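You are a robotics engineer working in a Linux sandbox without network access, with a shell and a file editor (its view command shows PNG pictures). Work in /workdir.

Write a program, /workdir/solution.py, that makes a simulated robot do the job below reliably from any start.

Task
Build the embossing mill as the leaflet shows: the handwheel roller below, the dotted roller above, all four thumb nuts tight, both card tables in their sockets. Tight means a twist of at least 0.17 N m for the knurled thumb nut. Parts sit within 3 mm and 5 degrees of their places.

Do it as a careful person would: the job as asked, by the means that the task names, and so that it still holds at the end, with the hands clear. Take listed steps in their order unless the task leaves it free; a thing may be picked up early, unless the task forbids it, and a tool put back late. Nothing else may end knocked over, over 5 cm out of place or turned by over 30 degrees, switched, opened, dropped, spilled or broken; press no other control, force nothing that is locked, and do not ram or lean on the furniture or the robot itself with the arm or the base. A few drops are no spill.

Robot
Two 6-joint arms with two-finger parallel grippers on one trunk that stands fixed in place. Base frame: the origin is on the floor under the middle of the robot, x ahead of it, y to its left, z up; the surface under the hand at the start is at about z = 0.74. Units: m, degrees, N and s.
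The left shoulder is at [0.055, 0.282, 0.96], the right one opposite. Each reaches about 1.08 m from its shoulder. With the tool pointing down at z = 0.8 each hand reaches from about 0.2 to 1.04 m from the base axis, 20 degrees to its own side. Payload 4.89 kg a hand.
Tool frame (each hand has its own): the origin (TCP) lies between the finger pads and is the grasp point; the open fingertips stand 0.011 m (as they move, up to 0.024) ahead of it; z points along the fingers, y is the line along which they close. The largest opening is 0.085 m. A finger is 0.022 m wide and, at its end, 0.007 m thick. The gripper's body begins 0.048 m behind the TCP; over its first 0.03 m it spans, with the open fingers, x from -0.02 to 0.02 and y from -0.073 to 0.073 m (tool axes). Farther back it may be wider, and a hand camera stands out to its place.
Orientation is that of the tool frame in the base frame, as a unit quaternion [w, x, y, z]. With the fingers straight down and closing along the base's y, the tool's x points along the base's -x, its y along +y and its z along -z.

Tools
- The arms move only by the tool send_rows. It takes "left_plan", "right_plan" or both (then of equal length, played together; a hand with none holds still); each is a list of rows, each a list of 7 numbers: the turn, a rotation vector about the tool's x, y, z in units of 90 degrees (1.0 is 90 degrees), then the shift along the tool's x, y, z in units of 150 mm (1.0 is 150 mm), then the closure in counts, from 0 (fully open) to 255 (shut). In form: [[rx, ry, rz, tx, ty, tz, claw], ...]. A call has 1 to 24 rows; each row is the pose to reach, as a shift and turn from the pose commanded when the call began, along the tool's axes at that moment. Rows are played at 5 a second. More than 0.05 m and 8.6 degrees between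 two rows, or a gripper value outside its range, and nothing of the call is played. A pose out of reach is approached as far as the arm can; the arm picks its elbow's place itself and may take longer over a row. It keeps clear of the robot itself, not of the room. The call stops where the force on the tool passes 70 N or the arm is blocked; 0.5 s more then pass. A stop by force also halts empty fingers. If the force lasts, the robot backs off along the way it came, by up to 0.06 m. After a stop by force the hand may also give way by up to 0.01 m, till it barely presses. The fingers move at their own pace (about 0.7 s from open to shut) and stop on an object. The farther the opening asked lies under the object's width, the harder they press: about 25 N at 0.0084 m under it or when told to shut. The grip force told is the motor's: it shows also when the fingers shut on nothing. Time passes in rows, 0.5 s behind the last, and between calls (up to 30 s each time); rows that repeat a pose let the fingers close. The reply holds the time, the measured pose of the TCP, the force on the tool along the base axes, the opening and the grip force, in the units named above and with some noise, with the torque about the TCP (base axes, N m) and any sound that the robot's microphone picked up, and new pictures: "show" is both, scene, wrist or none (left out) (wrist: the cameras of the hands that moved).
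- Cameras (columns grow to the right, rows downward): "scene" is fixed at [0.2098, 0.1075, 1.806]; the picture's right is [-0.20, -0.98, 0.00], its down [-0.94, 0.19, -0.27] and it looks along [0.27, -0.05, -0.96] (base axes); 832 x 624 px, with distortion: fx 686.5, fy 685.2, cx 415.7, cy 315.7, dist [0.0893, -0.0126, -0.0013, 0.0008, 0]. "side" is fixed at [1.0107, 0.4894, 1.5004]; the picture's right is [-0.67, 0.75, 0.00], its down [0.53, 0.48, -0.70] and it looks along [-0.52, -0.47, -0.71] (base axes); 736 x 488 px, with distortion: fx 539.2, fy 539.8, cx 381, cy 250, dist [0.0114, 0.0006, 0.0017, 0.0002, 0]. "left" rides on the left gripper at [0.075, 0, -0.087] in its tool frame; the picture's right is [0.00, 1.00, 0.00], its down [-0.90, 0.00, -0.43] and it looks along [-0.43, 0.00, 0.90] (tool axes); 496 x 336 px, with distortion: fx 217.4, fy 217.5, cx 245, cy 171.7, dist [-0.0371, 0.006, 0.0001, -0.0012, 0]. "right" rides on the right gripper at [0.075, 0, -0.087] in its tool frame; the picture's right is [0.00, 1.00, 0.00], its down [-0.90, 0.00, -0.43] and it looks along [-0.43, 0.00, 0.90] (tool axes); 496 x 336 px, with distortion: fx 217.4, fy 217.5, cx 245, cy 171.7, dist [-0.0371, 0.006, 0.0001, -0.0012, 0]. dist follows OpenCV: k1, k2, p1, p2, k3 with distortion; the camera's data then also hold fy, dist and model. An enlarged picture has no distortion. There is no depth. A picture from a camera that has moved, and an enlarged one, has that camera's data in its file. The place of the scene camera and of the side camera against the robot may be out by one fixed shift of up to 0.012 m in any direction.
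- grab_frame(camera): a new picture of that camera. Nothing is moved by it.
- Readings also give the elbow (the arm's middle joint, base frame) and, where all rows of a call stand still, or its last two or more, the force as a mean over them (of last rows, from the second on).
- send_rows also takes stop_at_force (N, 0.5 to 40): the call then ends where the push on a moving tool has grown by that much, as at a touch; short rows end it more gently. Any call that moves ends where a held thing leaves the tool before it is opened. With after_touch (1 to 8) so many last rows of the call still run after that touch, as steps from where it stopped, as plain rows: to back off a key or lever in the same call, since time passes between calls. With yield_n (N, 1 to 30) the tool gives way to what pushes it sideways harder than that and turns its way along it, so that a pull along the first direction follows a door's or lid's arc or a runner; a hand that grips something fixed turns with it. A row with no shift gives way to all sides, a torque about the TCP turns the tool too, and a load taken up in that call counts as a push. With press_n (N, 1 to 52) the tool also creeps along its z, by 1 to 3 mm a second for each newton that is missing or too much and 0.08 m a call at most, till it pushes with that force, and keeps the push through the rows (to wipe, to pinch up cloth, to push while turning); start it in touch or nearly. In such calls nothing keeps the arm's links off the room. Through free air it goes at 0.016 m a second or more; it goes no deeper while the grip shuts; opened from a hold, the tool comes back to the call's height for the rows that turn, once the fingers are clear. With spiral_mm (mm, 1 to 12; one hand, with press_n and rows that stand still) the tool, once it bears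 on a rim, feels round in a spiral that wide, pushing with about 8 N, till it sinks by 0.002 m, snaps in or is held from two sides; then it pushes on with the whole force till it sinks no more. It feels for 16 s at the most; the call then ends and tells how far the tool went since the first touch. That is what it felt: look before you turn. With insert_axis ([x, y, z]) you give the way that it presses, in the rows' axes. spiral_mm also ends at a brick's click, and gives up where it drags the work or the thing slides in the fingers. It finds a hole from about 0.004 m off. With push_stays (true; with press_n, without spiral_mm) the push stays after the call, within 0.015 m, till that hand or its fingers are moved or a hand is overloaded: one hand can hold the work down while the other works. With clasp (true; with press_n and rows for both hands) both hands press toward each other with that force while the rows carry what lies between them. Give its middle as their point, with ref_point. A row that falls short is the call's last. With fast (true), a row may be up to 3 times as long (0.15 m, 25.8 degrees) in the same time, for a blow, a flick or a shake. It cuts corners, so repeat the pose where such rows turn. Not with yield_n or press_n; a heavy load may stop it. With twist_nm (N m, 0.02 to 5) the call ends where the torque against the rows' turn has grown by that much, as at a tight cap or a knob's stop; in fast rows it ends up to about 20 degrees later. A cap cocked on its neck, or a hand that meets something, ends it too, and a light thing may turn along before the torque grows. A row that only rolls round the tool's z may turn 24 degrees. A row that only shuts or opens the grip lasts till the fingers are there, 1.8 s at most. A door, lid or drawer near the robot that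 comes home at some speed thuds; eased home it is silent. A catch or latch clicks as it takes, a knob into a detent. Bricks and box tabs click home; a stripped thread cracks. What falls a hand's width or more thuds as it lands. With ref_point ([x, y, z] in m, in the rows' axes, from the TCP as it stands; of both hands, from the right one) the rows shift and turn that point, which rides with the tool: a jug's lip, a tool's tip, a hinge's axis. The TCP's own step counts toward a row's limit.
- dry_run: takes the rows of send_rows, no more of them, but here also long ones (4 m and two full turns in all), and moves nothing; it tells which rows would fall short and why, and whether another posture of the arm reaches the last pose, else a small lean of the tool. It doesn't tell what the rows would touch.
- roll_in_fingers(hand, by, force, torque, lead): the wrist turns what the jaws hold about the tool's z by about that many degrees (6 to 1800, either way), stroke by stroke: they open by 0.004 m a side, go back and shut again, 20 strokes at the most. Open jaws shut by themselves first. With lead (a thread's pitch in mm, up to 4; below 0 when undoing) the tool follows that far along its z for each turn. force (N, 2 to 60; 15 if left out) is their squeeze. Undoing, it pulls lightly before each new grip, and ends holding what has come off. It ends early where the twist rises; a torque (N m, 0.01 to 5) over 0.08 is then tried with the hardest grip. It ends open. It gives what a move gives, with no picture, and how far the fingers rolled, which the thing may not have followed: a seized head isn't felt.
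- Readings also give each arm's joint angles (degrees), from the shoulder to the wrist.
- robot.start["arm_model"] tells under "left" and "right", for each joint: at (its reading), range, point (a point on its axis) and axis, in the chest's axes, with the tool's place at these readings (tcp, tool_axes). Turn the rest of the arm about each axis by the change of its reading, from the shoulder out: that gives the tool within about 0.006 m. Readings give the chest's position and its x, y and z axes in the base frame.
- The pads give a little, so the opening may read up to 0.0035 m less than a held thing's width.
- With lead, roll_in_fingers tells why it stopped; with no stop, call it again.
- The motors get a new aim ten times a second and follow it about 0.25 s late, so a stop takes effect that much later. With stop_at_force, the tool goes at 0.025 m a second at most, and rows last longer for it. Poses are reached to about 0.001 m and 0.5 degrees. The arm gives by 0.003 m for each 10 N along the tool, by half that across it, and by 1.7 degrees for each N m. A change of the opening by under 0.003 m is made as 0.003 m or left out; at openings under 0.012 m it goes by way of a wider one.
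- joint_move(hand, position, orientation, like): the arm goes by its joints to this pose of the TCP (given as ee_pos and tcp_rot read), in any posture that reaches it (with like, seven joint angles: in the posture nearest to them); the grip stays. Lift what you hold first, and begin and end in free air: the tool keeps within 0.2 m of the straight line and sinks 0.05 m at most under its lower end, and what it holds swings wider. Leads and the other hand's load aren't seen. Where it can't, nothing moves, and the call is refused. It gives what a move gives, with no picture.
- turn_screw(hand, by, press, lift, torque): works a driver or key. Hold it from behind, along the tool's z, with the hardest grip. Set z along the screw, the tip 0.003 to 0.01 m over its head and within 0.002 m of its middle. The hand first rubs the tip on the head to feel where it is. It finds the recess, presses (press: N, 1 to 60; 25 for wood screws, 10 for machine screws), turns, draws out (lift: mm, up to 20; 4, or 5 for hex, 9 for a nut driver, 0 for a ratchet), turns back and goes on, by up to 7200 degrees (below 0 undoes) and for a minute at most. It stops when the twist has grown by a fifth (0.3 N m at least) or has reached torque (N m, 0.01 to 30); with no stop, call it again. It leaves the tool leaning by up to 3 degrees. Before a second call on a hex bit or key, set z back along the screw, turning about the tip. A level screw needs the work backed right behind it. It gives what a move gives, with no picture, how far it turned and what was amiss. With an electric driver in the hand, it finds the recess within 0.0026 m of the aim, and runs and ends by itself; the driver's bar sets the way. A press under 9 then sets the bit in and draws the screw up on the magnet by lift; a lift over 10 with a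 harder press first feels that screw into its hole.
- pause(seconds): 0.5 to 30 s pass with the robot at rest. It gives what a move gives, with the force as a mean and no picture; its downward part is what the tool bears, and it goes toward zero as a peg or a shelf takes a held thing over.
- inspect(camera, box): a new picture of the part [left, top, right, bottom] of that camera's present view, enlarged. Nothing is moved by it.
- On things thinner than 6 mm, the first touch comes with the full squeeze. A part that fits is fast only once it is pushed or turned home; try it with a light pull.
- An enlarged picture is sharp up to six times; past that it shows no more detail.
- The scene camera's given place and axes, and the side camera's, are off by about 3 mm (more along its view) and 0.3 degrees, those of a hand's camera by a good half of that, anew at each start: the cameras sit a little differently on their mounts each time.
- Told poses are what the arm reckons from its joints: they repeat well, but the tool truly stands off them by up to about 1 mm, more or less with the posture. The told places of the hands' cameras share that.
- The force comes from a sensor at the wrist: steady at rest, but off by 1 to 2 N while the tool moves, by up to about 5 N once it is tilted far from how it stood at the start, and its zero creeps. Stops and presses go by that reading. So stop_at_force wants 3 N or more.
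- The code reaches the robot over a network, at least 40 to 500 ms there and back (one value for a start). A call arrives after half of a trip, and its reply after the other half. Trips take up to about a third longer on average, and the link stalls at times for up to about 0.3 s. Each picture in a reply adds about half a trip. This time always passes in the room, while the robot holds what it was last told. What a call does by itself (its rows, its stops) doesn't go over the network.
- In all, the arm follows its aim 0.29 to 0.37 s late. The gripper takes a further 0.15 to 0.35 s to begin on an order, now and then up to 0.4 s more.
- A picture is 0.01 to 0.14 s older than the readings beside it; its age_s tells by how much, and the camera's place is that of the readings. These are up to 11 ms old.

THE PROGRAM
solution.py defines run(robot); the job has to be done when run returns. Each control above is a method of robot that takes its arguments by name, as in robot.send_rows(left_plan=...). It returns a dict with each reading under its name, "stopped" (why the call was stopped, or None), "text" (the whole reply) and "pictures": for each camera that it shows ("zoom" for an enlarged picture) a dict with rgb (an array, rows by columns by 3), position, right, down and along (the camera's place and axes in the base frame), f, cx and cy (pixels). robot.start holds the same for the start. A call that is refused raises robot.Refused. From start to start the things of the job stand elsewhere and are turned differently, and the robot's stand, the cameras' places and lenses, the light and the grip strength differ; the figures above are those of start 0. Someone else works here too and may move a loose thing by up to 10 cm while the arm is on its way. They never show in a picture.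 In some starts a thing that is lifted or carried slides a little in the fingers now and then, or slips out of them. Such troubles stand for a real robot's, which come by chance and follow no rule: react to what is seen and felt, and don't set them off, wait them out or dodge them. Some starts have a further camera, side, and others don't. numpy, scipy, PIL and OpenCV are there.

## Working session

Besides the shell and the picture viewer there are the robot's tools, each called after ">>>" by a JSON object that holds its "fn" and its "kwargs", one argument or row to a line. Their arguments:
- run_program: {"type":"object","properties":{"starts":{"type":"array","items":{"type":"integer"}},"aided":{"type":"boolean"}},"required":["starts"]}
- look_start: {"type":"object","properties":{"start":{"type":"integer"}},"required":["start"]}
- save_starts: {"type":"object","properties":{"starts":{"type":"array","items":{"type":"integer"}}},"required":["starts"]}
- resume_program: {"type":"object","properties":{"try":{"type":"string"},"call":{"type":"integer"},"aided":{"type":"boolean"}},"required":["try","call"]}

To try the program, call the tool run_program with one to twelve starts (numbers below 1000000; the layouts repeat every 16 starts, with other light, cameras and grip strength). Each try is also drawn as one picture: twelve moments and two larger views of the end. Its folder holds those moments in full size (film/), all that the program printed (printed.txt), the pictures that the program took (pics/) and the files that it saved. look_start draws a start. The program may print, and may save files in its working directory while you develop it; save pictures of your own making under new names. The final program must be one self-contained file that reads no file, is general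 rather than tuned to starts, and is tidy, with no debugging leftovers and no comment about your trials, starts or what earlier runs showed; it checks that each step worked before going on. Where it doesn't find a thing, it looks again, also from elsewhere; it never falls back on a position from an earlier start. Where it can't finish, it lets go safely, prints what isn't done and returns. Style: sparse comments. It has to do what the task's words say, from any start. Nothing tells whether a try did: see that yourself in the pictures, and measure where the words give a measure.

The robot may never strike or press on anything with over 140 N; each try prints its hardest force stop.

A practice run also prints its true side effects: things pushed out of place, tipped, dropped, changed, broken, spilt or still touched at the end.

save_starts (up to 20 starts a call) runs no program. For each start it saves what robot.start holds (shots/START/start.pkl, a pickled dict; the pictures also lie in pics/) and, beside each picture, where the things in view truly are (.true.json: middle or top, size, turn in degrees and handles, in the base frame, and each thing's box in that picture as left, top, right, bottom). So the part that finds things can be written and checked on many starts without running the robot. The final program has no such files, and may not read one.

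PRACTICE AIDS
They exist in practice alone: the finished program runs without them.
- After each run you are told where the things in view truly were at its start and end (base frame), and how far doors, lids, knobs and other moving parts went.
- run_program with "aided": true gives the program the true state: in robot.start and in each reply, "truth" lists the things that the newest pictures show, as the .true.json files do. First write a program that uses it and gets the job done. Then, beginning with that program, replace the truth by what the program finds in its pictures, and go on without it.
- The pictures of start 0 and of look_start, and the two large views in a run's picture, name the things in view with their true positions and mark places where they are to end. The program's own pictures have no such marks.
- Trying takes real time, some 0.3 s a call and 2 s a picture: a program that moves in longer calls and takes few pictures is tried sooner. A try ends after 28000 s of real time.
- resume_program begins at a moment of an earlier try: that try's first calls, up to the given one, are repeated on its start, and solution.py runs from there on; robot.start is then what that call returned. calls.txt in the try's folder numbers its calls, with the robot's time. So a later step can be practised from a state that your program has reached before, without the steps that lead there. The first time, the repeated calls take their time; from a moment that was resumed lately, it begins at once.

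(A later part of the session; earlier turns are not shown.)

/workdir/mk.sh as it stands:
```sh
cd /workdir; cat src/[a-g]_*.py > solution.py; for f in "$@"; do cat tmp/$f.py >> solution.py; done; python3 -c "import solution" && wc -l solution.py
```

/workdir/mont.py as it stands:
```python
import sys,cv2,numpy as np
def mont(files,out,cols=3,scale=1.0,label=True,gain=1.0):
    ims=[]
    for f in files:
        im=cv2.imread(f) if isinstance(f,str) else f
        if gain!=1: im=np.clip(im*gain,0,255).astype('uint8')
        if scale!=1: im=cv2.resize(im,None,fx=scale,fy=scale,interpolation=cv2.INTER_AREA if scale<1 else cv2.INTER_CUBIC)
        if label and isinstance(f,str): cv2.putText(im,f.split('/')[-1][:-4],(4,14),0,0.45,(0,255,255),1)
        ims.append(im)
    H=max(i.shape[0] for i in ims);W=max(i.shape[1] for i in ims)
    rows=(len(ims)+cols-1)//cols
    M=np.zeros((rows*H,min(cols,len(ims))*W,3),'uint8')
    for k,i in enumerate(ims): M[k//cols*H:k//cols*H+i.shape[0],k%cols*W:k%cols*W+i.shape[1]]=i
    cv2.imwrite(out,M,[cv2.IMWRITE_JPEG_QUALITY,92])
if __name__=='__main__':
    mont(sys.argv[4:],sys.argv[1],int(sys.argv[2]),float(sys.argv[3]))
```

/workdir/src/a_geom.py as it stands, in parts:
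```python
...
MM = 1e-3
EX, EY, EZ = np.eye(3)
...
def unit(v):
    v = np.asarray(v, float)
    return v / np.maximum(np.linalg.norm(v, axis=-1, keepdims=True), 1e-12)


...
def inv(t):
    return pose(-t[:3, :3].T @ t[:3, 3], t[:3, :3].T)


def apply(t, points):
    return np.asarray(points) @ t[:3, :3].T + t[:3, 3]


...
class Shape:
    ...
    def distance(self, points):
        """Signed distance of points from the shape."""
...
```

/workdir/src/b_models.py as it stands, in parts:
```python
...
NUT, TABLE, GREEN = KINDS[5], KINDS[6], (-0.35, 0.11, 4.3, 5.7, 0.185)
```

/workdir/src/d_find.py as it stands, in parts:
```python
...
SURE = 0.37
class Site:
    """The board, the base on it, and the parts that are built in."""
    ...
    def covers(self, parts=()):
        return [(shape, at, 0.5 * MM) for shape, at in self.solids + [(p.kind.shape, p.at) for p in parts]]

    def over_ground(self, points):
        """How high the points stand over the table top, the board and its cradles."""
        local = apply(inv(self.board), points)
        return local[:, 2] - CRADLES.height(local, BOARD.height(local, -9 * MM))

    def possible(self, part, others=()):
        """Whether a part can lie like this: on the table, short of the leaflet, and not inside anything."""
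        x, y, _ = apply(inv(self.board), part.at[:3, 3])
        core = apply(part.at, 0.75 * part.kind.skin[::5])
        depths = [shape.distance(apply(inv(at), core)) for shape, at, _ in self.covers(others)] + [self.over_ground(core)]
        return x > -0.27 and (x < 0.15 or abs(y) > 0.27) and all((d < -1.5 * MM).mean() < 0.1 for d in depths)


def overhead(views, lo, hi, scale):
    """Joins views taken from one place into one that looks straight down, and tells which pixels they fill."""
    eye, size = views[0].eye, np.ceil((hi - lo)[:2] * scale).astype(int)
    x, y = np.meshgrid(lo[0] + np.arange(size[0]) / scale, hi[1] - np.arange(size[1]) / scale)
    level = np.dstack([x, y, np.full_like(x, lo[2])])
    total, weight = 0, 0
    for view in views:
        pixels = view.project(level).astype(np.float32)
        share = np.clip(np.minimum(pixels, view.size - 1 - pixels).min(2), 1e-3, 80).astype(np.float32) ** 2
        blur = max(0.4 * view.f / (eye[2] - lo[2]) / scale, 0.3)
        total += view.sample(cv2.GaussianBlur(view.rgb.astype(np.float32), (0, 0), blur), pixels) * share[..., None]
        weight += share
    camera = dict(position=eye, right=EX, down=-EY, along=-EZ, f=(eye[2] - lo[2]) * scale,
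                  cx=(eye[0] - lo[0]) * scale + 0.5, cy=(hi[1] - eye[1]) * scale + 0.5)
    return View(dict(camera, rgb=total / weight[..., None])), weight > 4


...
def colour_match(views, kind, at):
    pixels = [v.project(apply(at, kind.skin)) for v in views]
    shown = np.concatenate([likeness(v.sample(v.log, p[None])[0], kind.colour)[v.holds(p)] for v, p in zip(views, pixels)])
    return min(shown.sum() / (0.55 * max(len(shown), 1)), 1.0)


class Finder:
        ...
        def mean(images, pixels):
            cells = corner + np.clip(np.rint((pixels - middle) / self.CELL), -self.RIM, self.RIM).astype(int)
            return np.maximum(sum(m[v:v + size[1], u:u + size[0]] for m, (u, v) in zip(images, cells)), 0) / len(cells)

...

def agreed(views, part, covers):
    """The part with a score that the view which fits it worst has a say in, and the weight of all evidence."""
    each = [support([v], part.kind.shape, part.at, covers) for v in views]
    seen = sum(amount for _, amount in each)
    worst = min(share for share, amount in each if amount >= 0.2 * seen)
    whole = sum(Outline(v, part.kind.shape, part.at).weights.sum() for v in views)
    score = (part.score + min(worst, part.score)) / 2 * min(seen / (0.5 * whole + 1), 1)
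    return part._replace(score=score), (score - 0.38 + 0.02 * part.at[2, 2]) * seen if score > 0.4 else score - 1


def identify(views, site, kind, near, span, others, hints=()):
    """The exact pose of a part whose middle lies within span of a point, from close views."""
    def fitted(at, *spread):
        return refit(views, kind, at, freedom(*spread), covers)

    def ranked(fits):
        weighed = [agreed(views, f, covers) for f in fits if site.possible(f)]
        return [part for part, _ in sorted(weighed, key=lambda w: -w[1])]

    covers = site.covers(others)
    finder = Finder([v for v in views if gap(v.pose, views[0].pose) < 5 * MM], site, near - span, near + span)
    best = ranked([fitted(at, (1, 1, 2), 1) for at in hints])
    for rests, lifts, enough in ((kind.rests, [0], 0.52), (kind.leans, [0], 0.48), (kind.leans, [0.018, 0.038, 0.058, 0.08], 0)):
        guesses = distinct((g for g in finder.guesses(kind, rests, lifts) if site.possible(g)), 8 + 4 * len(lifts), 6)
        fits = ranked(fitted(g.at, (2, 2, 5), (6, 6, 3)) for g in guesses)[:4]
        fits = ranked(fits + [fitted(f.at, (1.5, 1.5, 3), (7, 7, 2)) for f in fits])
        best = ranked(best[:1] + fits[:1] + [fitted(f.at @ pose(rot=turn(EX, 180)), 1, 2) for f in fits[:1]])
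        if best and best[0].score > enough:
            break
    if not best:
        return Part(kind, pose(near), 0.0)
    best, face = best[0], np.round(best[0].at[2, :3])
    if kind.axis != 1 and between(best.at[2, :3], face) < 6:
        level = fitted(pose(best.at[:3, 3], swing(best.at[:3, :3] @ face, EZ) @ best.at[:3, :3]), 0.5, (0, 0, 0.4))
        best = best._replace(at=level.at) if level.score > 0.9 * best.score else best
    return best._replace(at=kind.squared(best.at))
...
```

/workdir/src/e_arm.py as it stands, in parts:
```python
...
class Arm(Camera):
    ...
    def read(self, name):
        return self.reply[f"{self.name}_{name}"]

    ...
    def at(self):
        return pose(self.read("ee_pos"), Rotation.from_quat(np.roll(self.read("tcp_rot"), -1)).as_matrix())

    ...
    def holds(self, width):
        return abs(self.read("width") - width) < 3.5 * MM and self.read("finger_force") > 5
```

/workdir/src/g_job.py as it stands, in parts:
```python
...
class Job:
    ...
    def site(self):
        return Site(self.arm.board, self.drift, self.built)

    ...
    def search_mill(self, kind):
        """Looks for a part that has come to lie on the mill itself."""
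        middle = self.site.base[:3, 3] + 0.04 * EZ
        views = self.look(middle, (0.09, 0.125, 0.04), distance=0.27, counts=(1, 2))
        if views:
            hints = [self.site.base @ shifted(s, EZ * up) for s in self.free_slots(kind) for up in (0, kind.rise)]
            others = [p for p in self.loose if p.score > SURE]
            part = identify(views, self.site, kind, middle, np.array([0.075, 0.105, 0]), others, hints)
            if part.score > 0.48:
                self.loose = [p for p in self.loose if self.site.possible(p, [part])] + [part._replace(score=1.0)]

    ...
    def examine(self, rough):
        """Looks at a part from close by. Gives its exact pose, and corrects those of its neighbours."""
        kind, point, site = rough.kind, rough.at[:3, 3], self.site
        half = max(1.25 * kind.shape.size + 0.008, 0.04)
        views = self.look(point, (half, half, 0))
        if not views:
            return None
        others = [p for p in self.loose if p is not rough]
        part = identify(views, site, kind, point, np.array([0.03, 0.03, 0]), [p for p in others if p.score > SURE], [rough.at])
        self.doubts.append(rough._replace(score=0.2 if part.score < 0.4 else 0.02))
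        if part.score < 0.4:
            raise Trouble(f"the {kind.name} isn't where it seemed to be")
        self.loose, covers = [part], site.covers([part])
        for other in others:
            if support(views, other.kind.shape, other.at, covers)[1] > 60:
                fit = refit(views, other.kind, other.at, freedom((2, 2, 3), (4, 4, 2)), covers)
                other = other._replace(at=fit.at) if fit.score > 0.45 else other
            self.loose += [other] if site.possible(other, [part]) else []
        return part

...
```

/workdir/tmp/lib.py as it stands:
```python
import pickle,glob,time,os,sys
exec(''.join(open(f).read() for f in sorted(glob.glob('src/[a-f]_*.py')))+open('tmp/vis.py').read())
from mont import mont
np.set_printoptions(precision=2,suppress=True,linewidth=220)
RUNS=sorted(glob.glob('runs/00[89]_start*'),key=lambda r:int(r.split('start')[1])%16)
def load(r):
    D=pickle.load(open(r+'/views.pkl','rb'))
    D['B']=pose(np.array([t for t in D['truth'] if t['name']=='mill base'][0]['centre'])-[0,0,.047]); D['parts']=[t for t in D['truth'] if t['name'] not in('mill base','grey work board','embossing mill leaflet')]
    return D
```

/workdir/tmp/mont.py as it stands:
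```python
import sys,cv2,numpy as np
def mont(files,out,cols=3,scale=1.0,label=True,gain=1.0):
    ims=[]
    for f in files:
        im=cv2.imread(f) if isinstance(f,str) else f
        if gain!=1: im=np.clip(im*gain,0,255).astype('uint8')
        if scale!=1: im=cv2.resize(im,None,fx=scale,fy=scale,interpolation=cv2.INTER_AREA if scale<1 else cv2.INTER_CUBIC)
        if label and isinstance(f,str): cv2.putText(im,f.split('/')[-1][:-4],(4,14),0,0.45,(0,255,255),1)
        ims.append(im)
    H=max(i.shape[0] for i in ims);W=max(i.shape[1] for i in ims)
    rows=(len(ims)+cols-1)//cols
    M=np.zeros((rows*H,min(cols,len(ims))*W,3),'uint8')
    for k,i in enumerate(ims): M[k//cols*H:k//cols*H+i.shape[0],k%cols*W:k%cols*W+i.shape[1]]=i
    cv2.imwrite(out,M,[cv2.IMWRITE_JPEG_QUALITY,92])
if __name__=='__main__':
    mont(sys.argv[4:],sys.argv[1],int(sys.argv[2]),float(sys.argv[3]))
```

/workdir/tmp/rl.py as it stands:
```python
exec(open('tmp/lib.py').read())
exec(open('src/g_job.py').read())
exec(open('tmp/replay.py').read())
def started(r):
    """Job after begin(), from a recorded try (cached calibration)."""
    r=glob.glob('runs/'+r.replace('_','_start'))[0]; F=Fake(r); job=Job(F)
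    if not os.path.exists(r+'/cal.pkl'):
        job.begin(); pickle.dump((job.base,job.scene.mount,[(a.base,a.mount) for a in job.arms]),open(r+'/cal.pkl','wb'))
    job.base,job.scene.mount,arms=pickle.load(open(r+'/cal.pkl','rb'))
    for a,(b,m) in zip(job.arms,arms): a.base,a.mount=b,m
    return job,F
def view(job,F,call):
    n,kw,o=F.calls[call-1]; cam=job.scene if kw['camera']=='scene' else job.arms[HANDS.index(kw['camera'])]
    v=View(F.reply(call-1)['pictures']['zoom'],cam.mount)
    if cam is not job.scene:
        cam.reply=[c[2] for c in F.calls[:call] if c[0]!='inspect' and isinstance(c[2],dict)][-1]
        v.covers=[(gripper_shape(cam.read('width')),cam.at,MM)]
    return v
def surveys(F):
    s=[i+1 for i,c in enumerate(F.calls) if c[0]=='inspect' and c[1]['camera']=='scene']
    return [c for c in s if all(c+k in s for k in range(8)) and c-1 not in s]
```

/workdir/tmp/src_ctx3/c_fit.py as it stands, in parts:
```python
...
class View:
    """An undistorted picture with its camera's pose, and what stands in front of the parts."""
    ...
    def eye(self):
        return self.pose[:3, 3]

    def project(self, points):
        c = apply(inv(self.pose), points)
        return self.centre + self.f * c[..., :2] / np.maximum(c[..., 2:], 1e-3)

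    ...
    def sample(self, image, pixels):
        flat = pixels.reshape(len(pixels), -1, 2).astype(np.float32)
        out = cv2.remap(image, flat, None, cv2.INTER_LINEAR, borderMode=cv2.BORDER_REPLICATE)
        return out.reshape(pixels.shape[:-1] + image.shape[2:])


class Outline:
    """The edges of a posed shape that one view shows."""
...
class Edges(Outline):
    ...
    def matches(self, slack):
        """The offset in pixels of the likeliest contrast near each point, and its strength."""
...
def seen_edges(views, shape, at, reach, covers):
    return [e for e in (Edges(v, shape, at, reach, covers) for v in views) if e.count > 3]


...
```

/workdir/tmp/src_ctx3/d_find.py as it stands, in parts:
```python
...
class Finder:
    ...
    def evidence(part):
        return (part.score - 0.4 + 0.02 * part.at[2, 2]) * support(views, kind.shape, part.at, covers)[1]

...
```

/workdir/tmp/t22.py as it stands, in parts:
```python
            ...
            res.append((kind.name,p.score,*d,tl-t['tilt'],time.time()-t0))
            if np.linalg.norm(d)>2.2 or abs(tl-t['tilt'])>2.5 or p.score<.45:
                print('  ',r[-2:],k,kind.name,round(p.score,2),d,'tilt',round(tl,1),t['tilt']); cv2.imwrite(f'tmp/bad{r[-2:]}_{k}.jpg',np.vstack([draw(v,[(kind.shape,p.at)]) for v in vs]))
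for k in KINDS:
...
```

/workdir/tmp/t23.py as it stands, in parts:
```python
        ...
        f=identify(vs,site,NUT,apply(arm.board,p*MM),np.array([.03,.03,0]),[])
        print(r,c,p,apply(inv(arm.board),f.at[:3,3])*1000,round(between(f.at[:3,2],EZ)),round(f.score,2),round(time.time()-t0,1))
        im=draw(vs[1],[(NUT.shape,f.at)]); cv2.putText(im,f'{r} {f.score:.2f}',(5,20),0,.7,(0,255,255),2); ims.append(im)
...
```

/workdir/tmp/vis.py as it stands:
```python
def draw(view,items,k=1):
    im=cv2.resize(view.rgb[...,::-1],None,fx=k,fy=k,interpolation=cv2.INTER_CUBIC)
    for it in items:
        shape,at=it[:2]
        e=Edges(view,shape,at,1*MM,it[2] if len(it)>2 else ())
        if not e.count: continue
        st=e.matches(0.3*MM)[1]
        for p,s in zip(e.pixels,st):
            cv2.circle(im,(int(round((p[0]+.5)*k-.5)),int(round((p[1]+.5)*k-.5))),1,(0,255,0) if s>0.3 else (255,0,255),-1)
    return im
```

View /workdir/tmp/a.jpg

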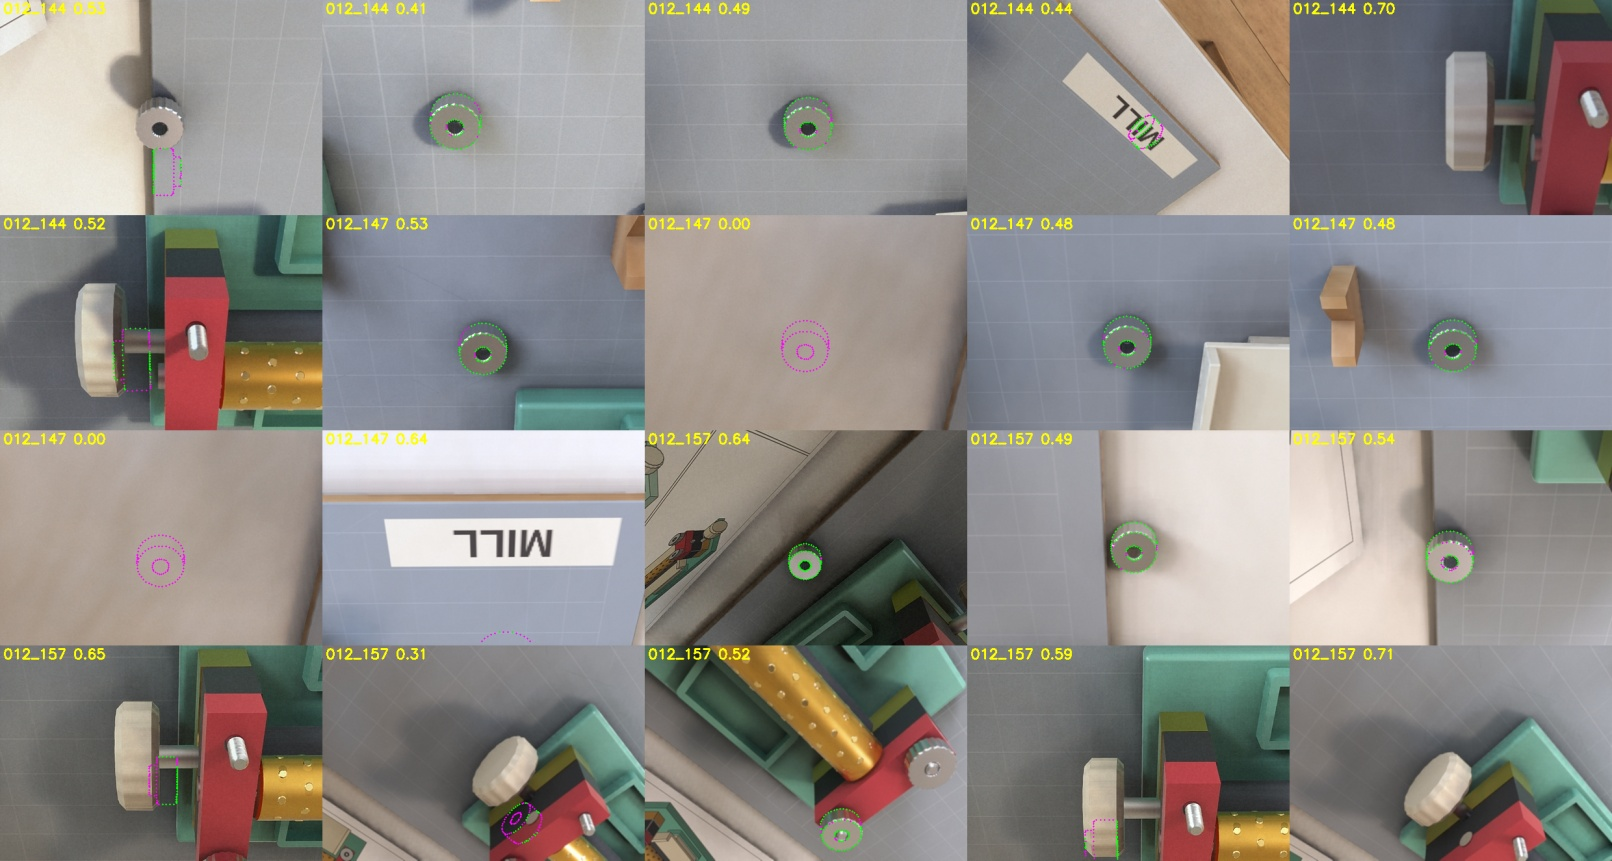

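```bash
cd /workdir && python3 - <<'E'
import re
p='src/d_find.py'; s=open(p).read()
a=s.index('def agreed('); b=s.index('def identify(')
s=s[:a]+'''def agreed(views, part, covers):
    """The part, scored by how its edges of every direction show from each side, and the weight of all evidence."""
    shape, shares, seen, whole = part.kind.shape, [], 0, 0
    for _, side in itertools.groupby(views, lambda v: tuple(v.eye.round(2))):
        side = list(side)
        edges = seen_edges(side, shape, part.at, MM, covers)
        amount = sum(e.weights.sum() for e in edges)
        seen, whole = seen + amount, whole + Outline(side[0], shape, part.at, clip=False).weights.sum()
        if edges:
            weights, found, normals = map(np.concatenate, zip(*[(e.weights, e.matches(0.3 * MM)[1], e.normals @ (1, 1j)) for e in edges]))
            order = np.argsort((normals ** 2 * np.conj(weights @ normals ** 2)).real)
            crosswise = order[np.cumsum(weights[order]) < 0.3 * amount + 1]
            share = np.average(found, weights=weights)
            shares.append((amount, min(share, np.sqrt(share * np.average(found[crosswise], weights=weights[crosswise])))))
    shares = [share for amount, share in shares if amount >= 0.2 * seen] + [0]
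    score = (max(shares) + 2 * sorted(shares)[-2:][0]) / 3 * min(seen / (0.5 * whole + 1), 1) * colour_match(views, part.kind, part.at)
    return part._replace(score=score), (score - 0.3 + 0.02 * part.at[2, 2]) * seen if score > 0.32 else score - 1


'''+s[b:]
s=s.replace('''        weighed = [agreed(views, f, covers) for f in fits if site.possible(f)]''','''        weighed = [agreed(views, f, covers) for f in fits if site.possible(f) and site.bears(f, others)]''')
s=s.replace('''

def overhead(''','''
    def bears(self, part, others):
        """Whether anything is near enough to a part to hold it up."""
        skin = apply(part.at, part.kind.skin)
        return min([self.over_ground(skin).min()] + [s.distance(apply(inv(at), skin)).min() for s, at, _ in self.covers(others)]) < 5 * MM


def overhead(''',1)
open(p,'w').write(s)
E
(python3 tmp/t23.py 012_144 012_147 012_157 2>&1 | head -40) & (python3 tmp/t22.py 0 2 2>&1 | head -40 > tmp/o22a.txt); wait; cat tmp/o22a.txt
```

```text
012_144 351 [100.1 235.6   7.9] [101.5  235.49   6.97] 0 0.5 4.3
012_144 386 [-65.1 164.1  -2.7] [-72.58 151.67   8.22] 0 0.46 7.4
012_144 421 [-14.1 256.9   6.6] [-14.62 257.91   7.07] 0 0.47 9.2
012_144 452 [-200.5  302.5   10.5] [-207.97  312.92   10.08] 90 0.39 8.1
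012_144 469 [  21.2 -113.3   11.4] [ 11.14 -87.51  65.46] 99 0.39 8.4
012_144 474 [  8.7 -82.2  19.4] [-11.76 -93.14  66.26] 90 0.42 8.0
012_147 284 [ -91.1 -105.2    7.1] [ -90.58 -104.9     8.27] 0 0.51 3.8
012_147 319 [   9.9 -458.9    2.6] [   9.9 -458.9    2.6] 0 0.0 1.0
012_147 332 [ 36.9 228.5   7. ] [ 36.32 226.26   7.61] 0 0.47 8.5
012_147 363 [-126.2  234.     7.2] [-125.83  232.51    8.11] 0 0.47 8.1
012_147 399 [  35.1 -459.2    2.7] [  35.1 -459.2    2.7] 0 0.0 0.9
012_147 437 [-201.5  299.7   10.3] [-203.71  315.46   11.65] 90 0.33 8.1
012_157 236 [ 91.7 -33.8   9.6] [ 96.49 -32.13   7.34] 0 0.68 2.2
012_157 280 [-21.2 391.9   2.9] [-22.94 393.8   -2.87] 0 0.52 3.3
012_157 315 [ 97.  128.    5.8] [ 97.34 126.61   7.56] 0 0.52 2.4
012_157 351 [ 12.5 -93.2  30.9] [-14.45 -95.69  49.85] 90 0.43 7.7
012_157 356 [  17.  -107.6   26.8] [ -2.47 -93.28  66.42] 90 0.28 7.8
012_157 395 [44.9 59.1 25. ] [27.66 69.77 87.82] 0 0.51 7.8
012_157 408 [-13.4 -91.4  29.1] [-14.04 -82.07  31.54] 90 0.59 7.9
012_157 413 [ -0.  -93.8   8.1] [  13.32 -105.56   10.79] 104 0.45 7.0
   25 look12_0 thumb nut 0.44 [ 0.4 -0.3  1.1] tilt 0.0 0
lower block score [0.67 0.68 0.74] d [-0.09  0.04  0.53] [0.2  0.25 0.33] t 2.2 3.4
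handwheel roller score [0.5  0.5  0.52] d [0.08 0.1  0.21] [0.14 0.46 0.4 ] t 4.3 8.4
spacer block score [0.54 0.64 0.67] d [-0.08 -0.04  0.77] [0.21 0.21 0.21] t 2.4 4.1
dotted roller score [0.51 0.53 0.57] d [ 0.34 -0.04 -0.05] [0.16 0.23 0.46] t 2.2 3.2
bearing cap score [0.62 0.63 0.73] d [-0.09 -0.04  0.65] [0.28 0.16 0.37] t 2.1 3.6
thumb nut score [0.44 0.48 0.54] d [-0.18 -0.04  1.15] [0.32 0.25 0.59] t 2.3 6.3
card table score [0.51 0.53 0.6 ] d [ 0.15 -0.09  0.24] [0.38 0.22 0.62] t 3.9 8.8
```

View /workdir/tmp/a.jpg

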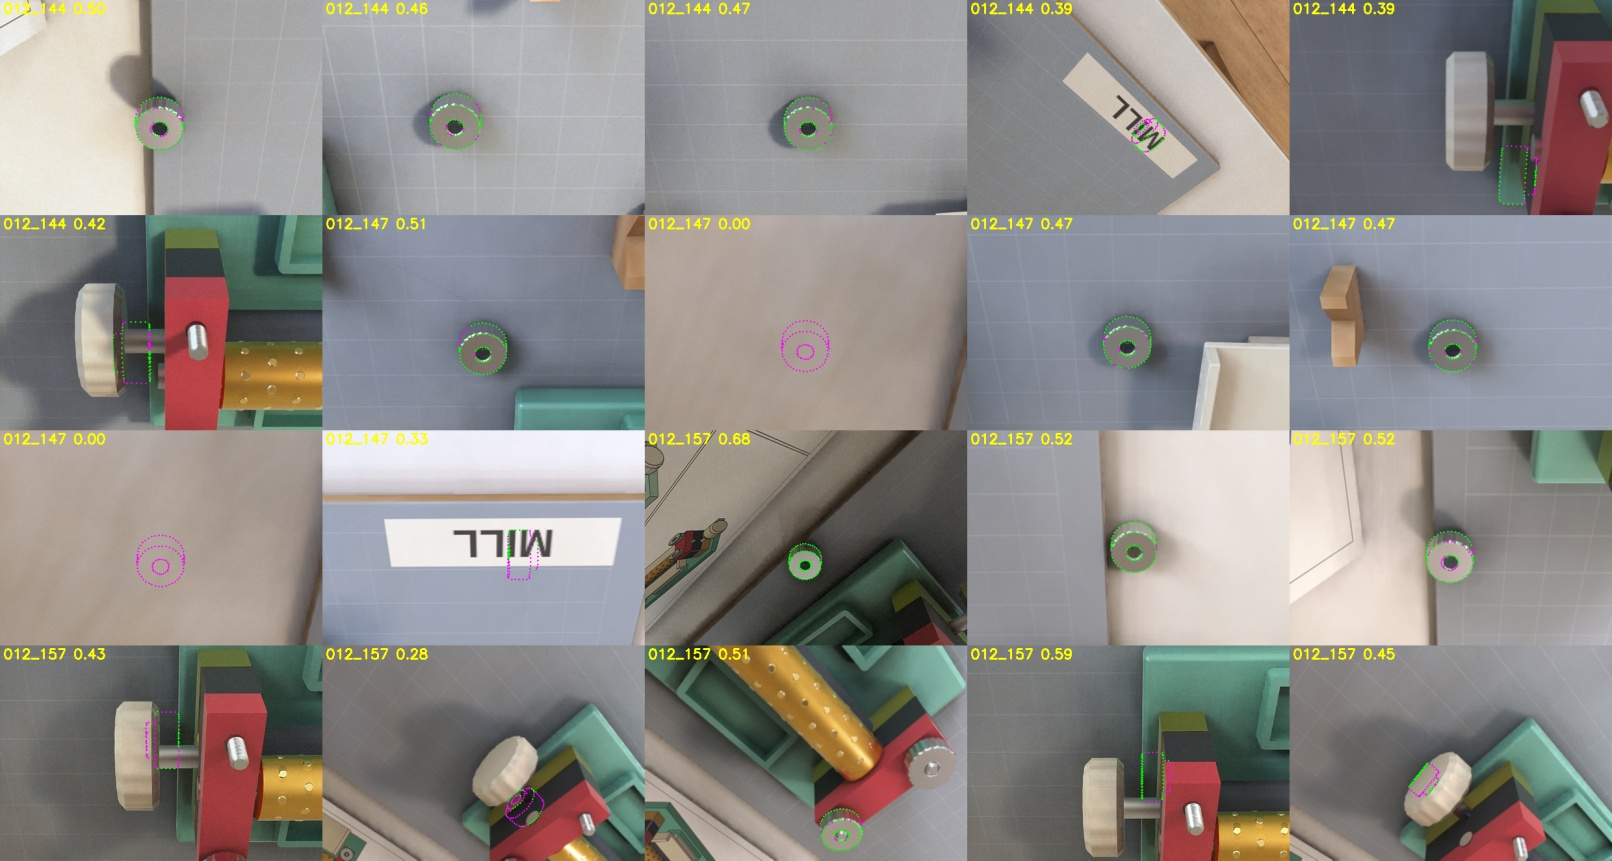

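```bash
cd /workdir && cat > tmp/t24.py <<'E'
exec(open('tmp/lib.py').read())
ims=[]
for r in RUNS:
    D=load(r)
    for k in D:
        if k.startswith('look') and k.endswith('_0'):
            t=D[k]['thing']
            if 'nut' in t['name'] and t['tilt']>20:
                print(r,k,t['tilt'])
                for z in (D[k],D[k[:-1]+'1']):
                    v=View(z); u=v.project(np.array(t['centre'])).astype(int); s=int(v.f*0.02/0.25)
                    im=cv2.copyMakeBorder(v.rgb,200,200,200,200,0)[u[1]+200-s:u[1]+200+s,u[0]+200-s:u[0]+200+s,::-1]
                    ims.append(cv2.resize(im,(300,300)))
ims+=[ims[0]*0]*(-len(ims)%4)
cv2.imwrite('tmp/a.jpg',np.vstack([np.hstack(ims[i:i+4]) for i in range(0,len(ims),4)]))
E
python3 tmp/t24.py | head -20
```

```text
runs/009_start32 look13_0 51
runs/009_start36 look11_0 22
runs/009_start45 look13_0 90
```

View /workdir/tmp/a.jpg

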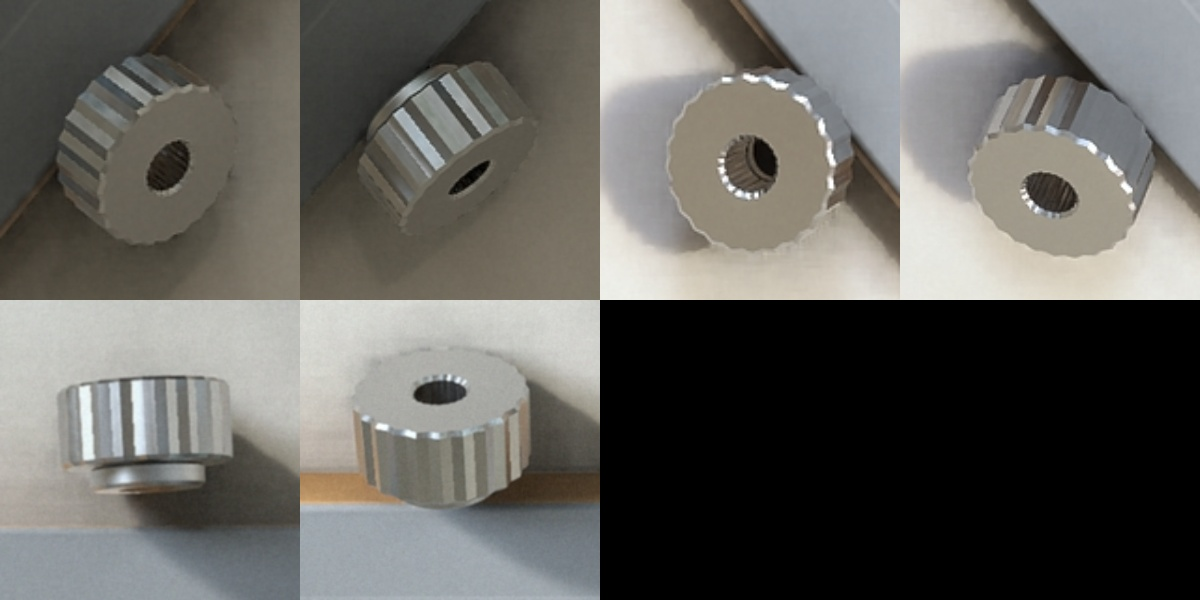

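```bash
cd /workdir && python3 - <<'E'
p='src/d_find.py'; s=open(p).read()
s=s.replace('''def agreed(''','''def knurled(views, at):
    """How well stripes show on the side of a nut, where a view faces it."""
    a = np.radians(np.arange(0, 360, 2))
    normals = np.c_[np.cos(a), np.sin(a), 0 * a]
    side = apply(at, (10.8 * normals[:, None] + np.outer(np.linspace(-1, 4, 6), EZ)) * MM)
    striped = [1.0] * 8
    for view in views:
        pixels = view.project(side)
        profile = view.sample(view.log, pixels).mean(1)
        step = np.linalg.norm(np.roll(profile, 1, 0) - np.roll(profile, -1, 0), axis=1)
        faces = (normals @ at[:3, :3].T @ unit(view.eye - at[:3, 3]) > 0.6) & view.holds(pixels).all(1)
        striped += list(ndimage.maximum_filter1d(step > 0.1, 7, mode="wrap")[faces])
    return min(np.mean(striped) / 0.7, 1.0)


def agreed(''')
s=s.replace('''    return part._replace(score=score), (score''','''    score *= knurled(views, part.at) if part.kind is NUT else 1
    return part._replace(score=score), (score''')
open(p,'w').write(s)
E
sed -i 's/print(r,c,p,apply/print(r,c,p,round(knurled(vs,f.at),2),apply/' tmp/t23.py
sed -i "s/if np.linalg.norm(d)>2.2 or/if (kind is NUT and (t['tilt']>20 or knurled(vs,p.at)<1)) or np.linalg.norm(d)>2.2 or/; s/print('  ',r\[-2:\],k,kind.name,round(p.score,2)/print('  ',r[-2:],k,kind.name,round(p.score,2),round(knurled(vs,p.at),2)/" tmp/t22.py
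(python3 tmp/t23.py 012_144 012_147 012_157 2>&1 | head -40;  python3 tmp/t22.py 1 4 2>&1 | head -40) & (python3 tmp/t22.py 0 2 2>&1 | head -40 > tmp/o22a.txt); wait; cat tmp/o22a.txt
```

```text
012_144 351 [100.1 235.6   7.9] 1.0 [101.5  235.49   6.97] 0 0.5 4.5
012_144 386 [-65.1 164.1  -2.7] 1.0 [-72.58 151.67   8.22] 0 0.46 7.5
012_144 421 [-14.1 256.9   6.6] 1.0 [-14.62 257.91   7.07] 0 0.47 11.2
012_144 452 [-200.5  302.5   10.5] 1.0 [-201.35  317.14    7.  ] 68 0.33 8.9
012_144 469 [  21.2 -113.3   11.4] 0.49 [  9.65 -83.69  30.25] 90 0.21 7.9
012_144 474 [  8.7 -82.2  19.4] 0.64 [ -4.19 -89.84  57.73] 90 0.25 9.5
012_147 284 [ -91.1 -105.2    7.1] 1.0 [ -90.58 -104.9     8.27] 0 0.51 4.8
012_147 319 [   9.9 -458.9    2.6] 1.0 [   9.9 -458.9    2.6] 0 0.0 0.7
012_147 332 [ 36.9 228.5   7. ] 1.0 [ 36.32 226.26   7.61] 0 0.47 10.0
012_147 363 [-126.2  234.     7.2] 1.0 [-125.83  232.51    8.11] 0 0.47 8.9
012_147 399 [  35.1 -459.2    2.7] 1.0 [  35.1 -459.2    2.7] 0 0.0 0.8
012_147 437 [-201.5  299.7   10.3] 1.0 [-205.8   314.63   12.34] 59 0.3 7.6
012_157 236 [ 91.7 -33.8   9.6] 1.0 [ 96.49 -32.13   7.33] 0 0.68 1.8
012_157 280 [-21.2 391.9   2.9] 1.0 [-22.9  393.81  -2.94] 0 0.51 4.1
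012_157 315 [ 97.  128.    5.8] 1.0 [ 97.34 126.61   7.58] 0 0.53 2.0
012_157 351 [ 12.5 -93.2  30.9] 0.7 [ -3.7  -88.74  60.97] 99 0.28 6.8
012_157 356 [  17.  -107.6   26.8] 1.0 [  11.83 -108.98    6.2 ] 0 0.25 8.2
012_157 395 [44.9 59.1 25. ] 1.0 [27.66 69.78 87.81] 0 0.51 7.9
012_157 408 [-13.4 -91.4  29.1] 1.0 [ -17.48 -108.5     5.94] 7 0.26 7.0
012_157 413 [ -0.  -93.8   8.1] 1.0 [ -18.17 -111.32    7.87] 17 0.26 6.8
   46 look11_0 thumb nut 0.45 1.0 [0.22 0.15 0.49] tilt 0.0 0
   46 look10_0 thumb nut 0.5 1.0 [-0.56  0.18  2.33] tilt 0.0 0
lower block score [0.63 0.65 0.76] d [-0.3   0.07  0.92] [0.18 0.28 0.12] t 4.5 5.5
handwheel roller score [0.5  0.51 0.55] d [-0.02 -0.17  0.5 ] [0.18 0.3  0.41] t 4.5 8.1
spacer block score [0.57 0.58 0.69] d [-0.23 -0.03  1.13] [0.25 0.38 0.5 ] t 4.3 5.9
dotted roller score [0.54 0.55 0.59] d [0.08 0.04 0.38] [0.09 0.12 0.25] t 3.4 4.0
bearing cap score [0.67 0.67 0.74] d [-0.23  0.05  0.77] [0.11 0.18 0.19] t 3.9 5.0
thumb nut score [0.45 0.47 0.52] d [-0.36  0.12  1.45] [0.28 0.24 0.52] t 3.7 7.4
card table score [0.49 0.5  0.6 ] d [-0.08  0.09  0.75] [0.24 0.14 0.32] t 8.5 16.3
   32 look13_0 thumb nut 0.55 1.0 [-0.12 -0.02  0.16] tilt 51.3 51
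   25 look12_0 thumb nut 0.44 1.0 [ 0.4 -0.3  1.1] tilt 0.0 0
   45 look13_0 thumb nut 0.56 1.0 [-0.33 -0.27 -0.2 ] tilt 90.0 90
lower block score [0.67 0.68 0.74] d [-0.09  0.04  0.53] [0.2  0.25 0.33] t 3.5 5.3
handwheel roller score [0.5  0.5  0.52] d [0.08 0.1  0.21] [0.14 0.46 0.4 ] t 5.6 8.3
spacer block score [0.54 0.64 0.67] d [-0.08 -0.04  0.77] [0.21 0.21 0.21] t 4.4 9.3
dotted roller score [0.51 0.53 0.57] d [ 0.34 -0.04 -0.05] [0.16 0.23 0.46] t 3.2 7.4
bearing cap score [0.62 0.63 0.73] d [-0.09 -0.04  0.65] [0.28 0.16 0.37] t 3.5 4.8
thumb nut score [0.44 0.48 0.54] d [-0.18 -0.04  1.15] [0.32 0.25 0.59] t 3.1 8.3
card table score [0.51 0.53 0.6 ] d [ 0.15 -0.09  0.24] [0.38 0.22 0.62] t 6.5 16.4
```

```bash
cd /workdir && python3 - <<'E'
p='src/d_find.py'; s=open(p).read()
s=s.replace("((kind.rests, [0], 0.52), (kind.leans, [0], 0.48),","((kind.rests, [0], 0.5), (kind.leans, [0], 0.44),")
s=s.replace("if score > 0.32 else","if score > SURE else")
open(p,'w').write(s)
p='src/g_job.py'; s=open(p).read()
s=s.replace("score=0.2 if part.score < 0.4 else 0.02","score=0.2 if part.score < SURE else 0.02").replace("if part.score < 0.4:","if part.score < SURE:").replace("if part.score > 0.48:","if part.score > 0.43:")
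open(p,'w').write(s)
E
./mk.sh dev; python3 -m pyflakes solution.py 2>&1 | head
```

```text
1709 solution.py
python3.13: No module named pyflakes
```

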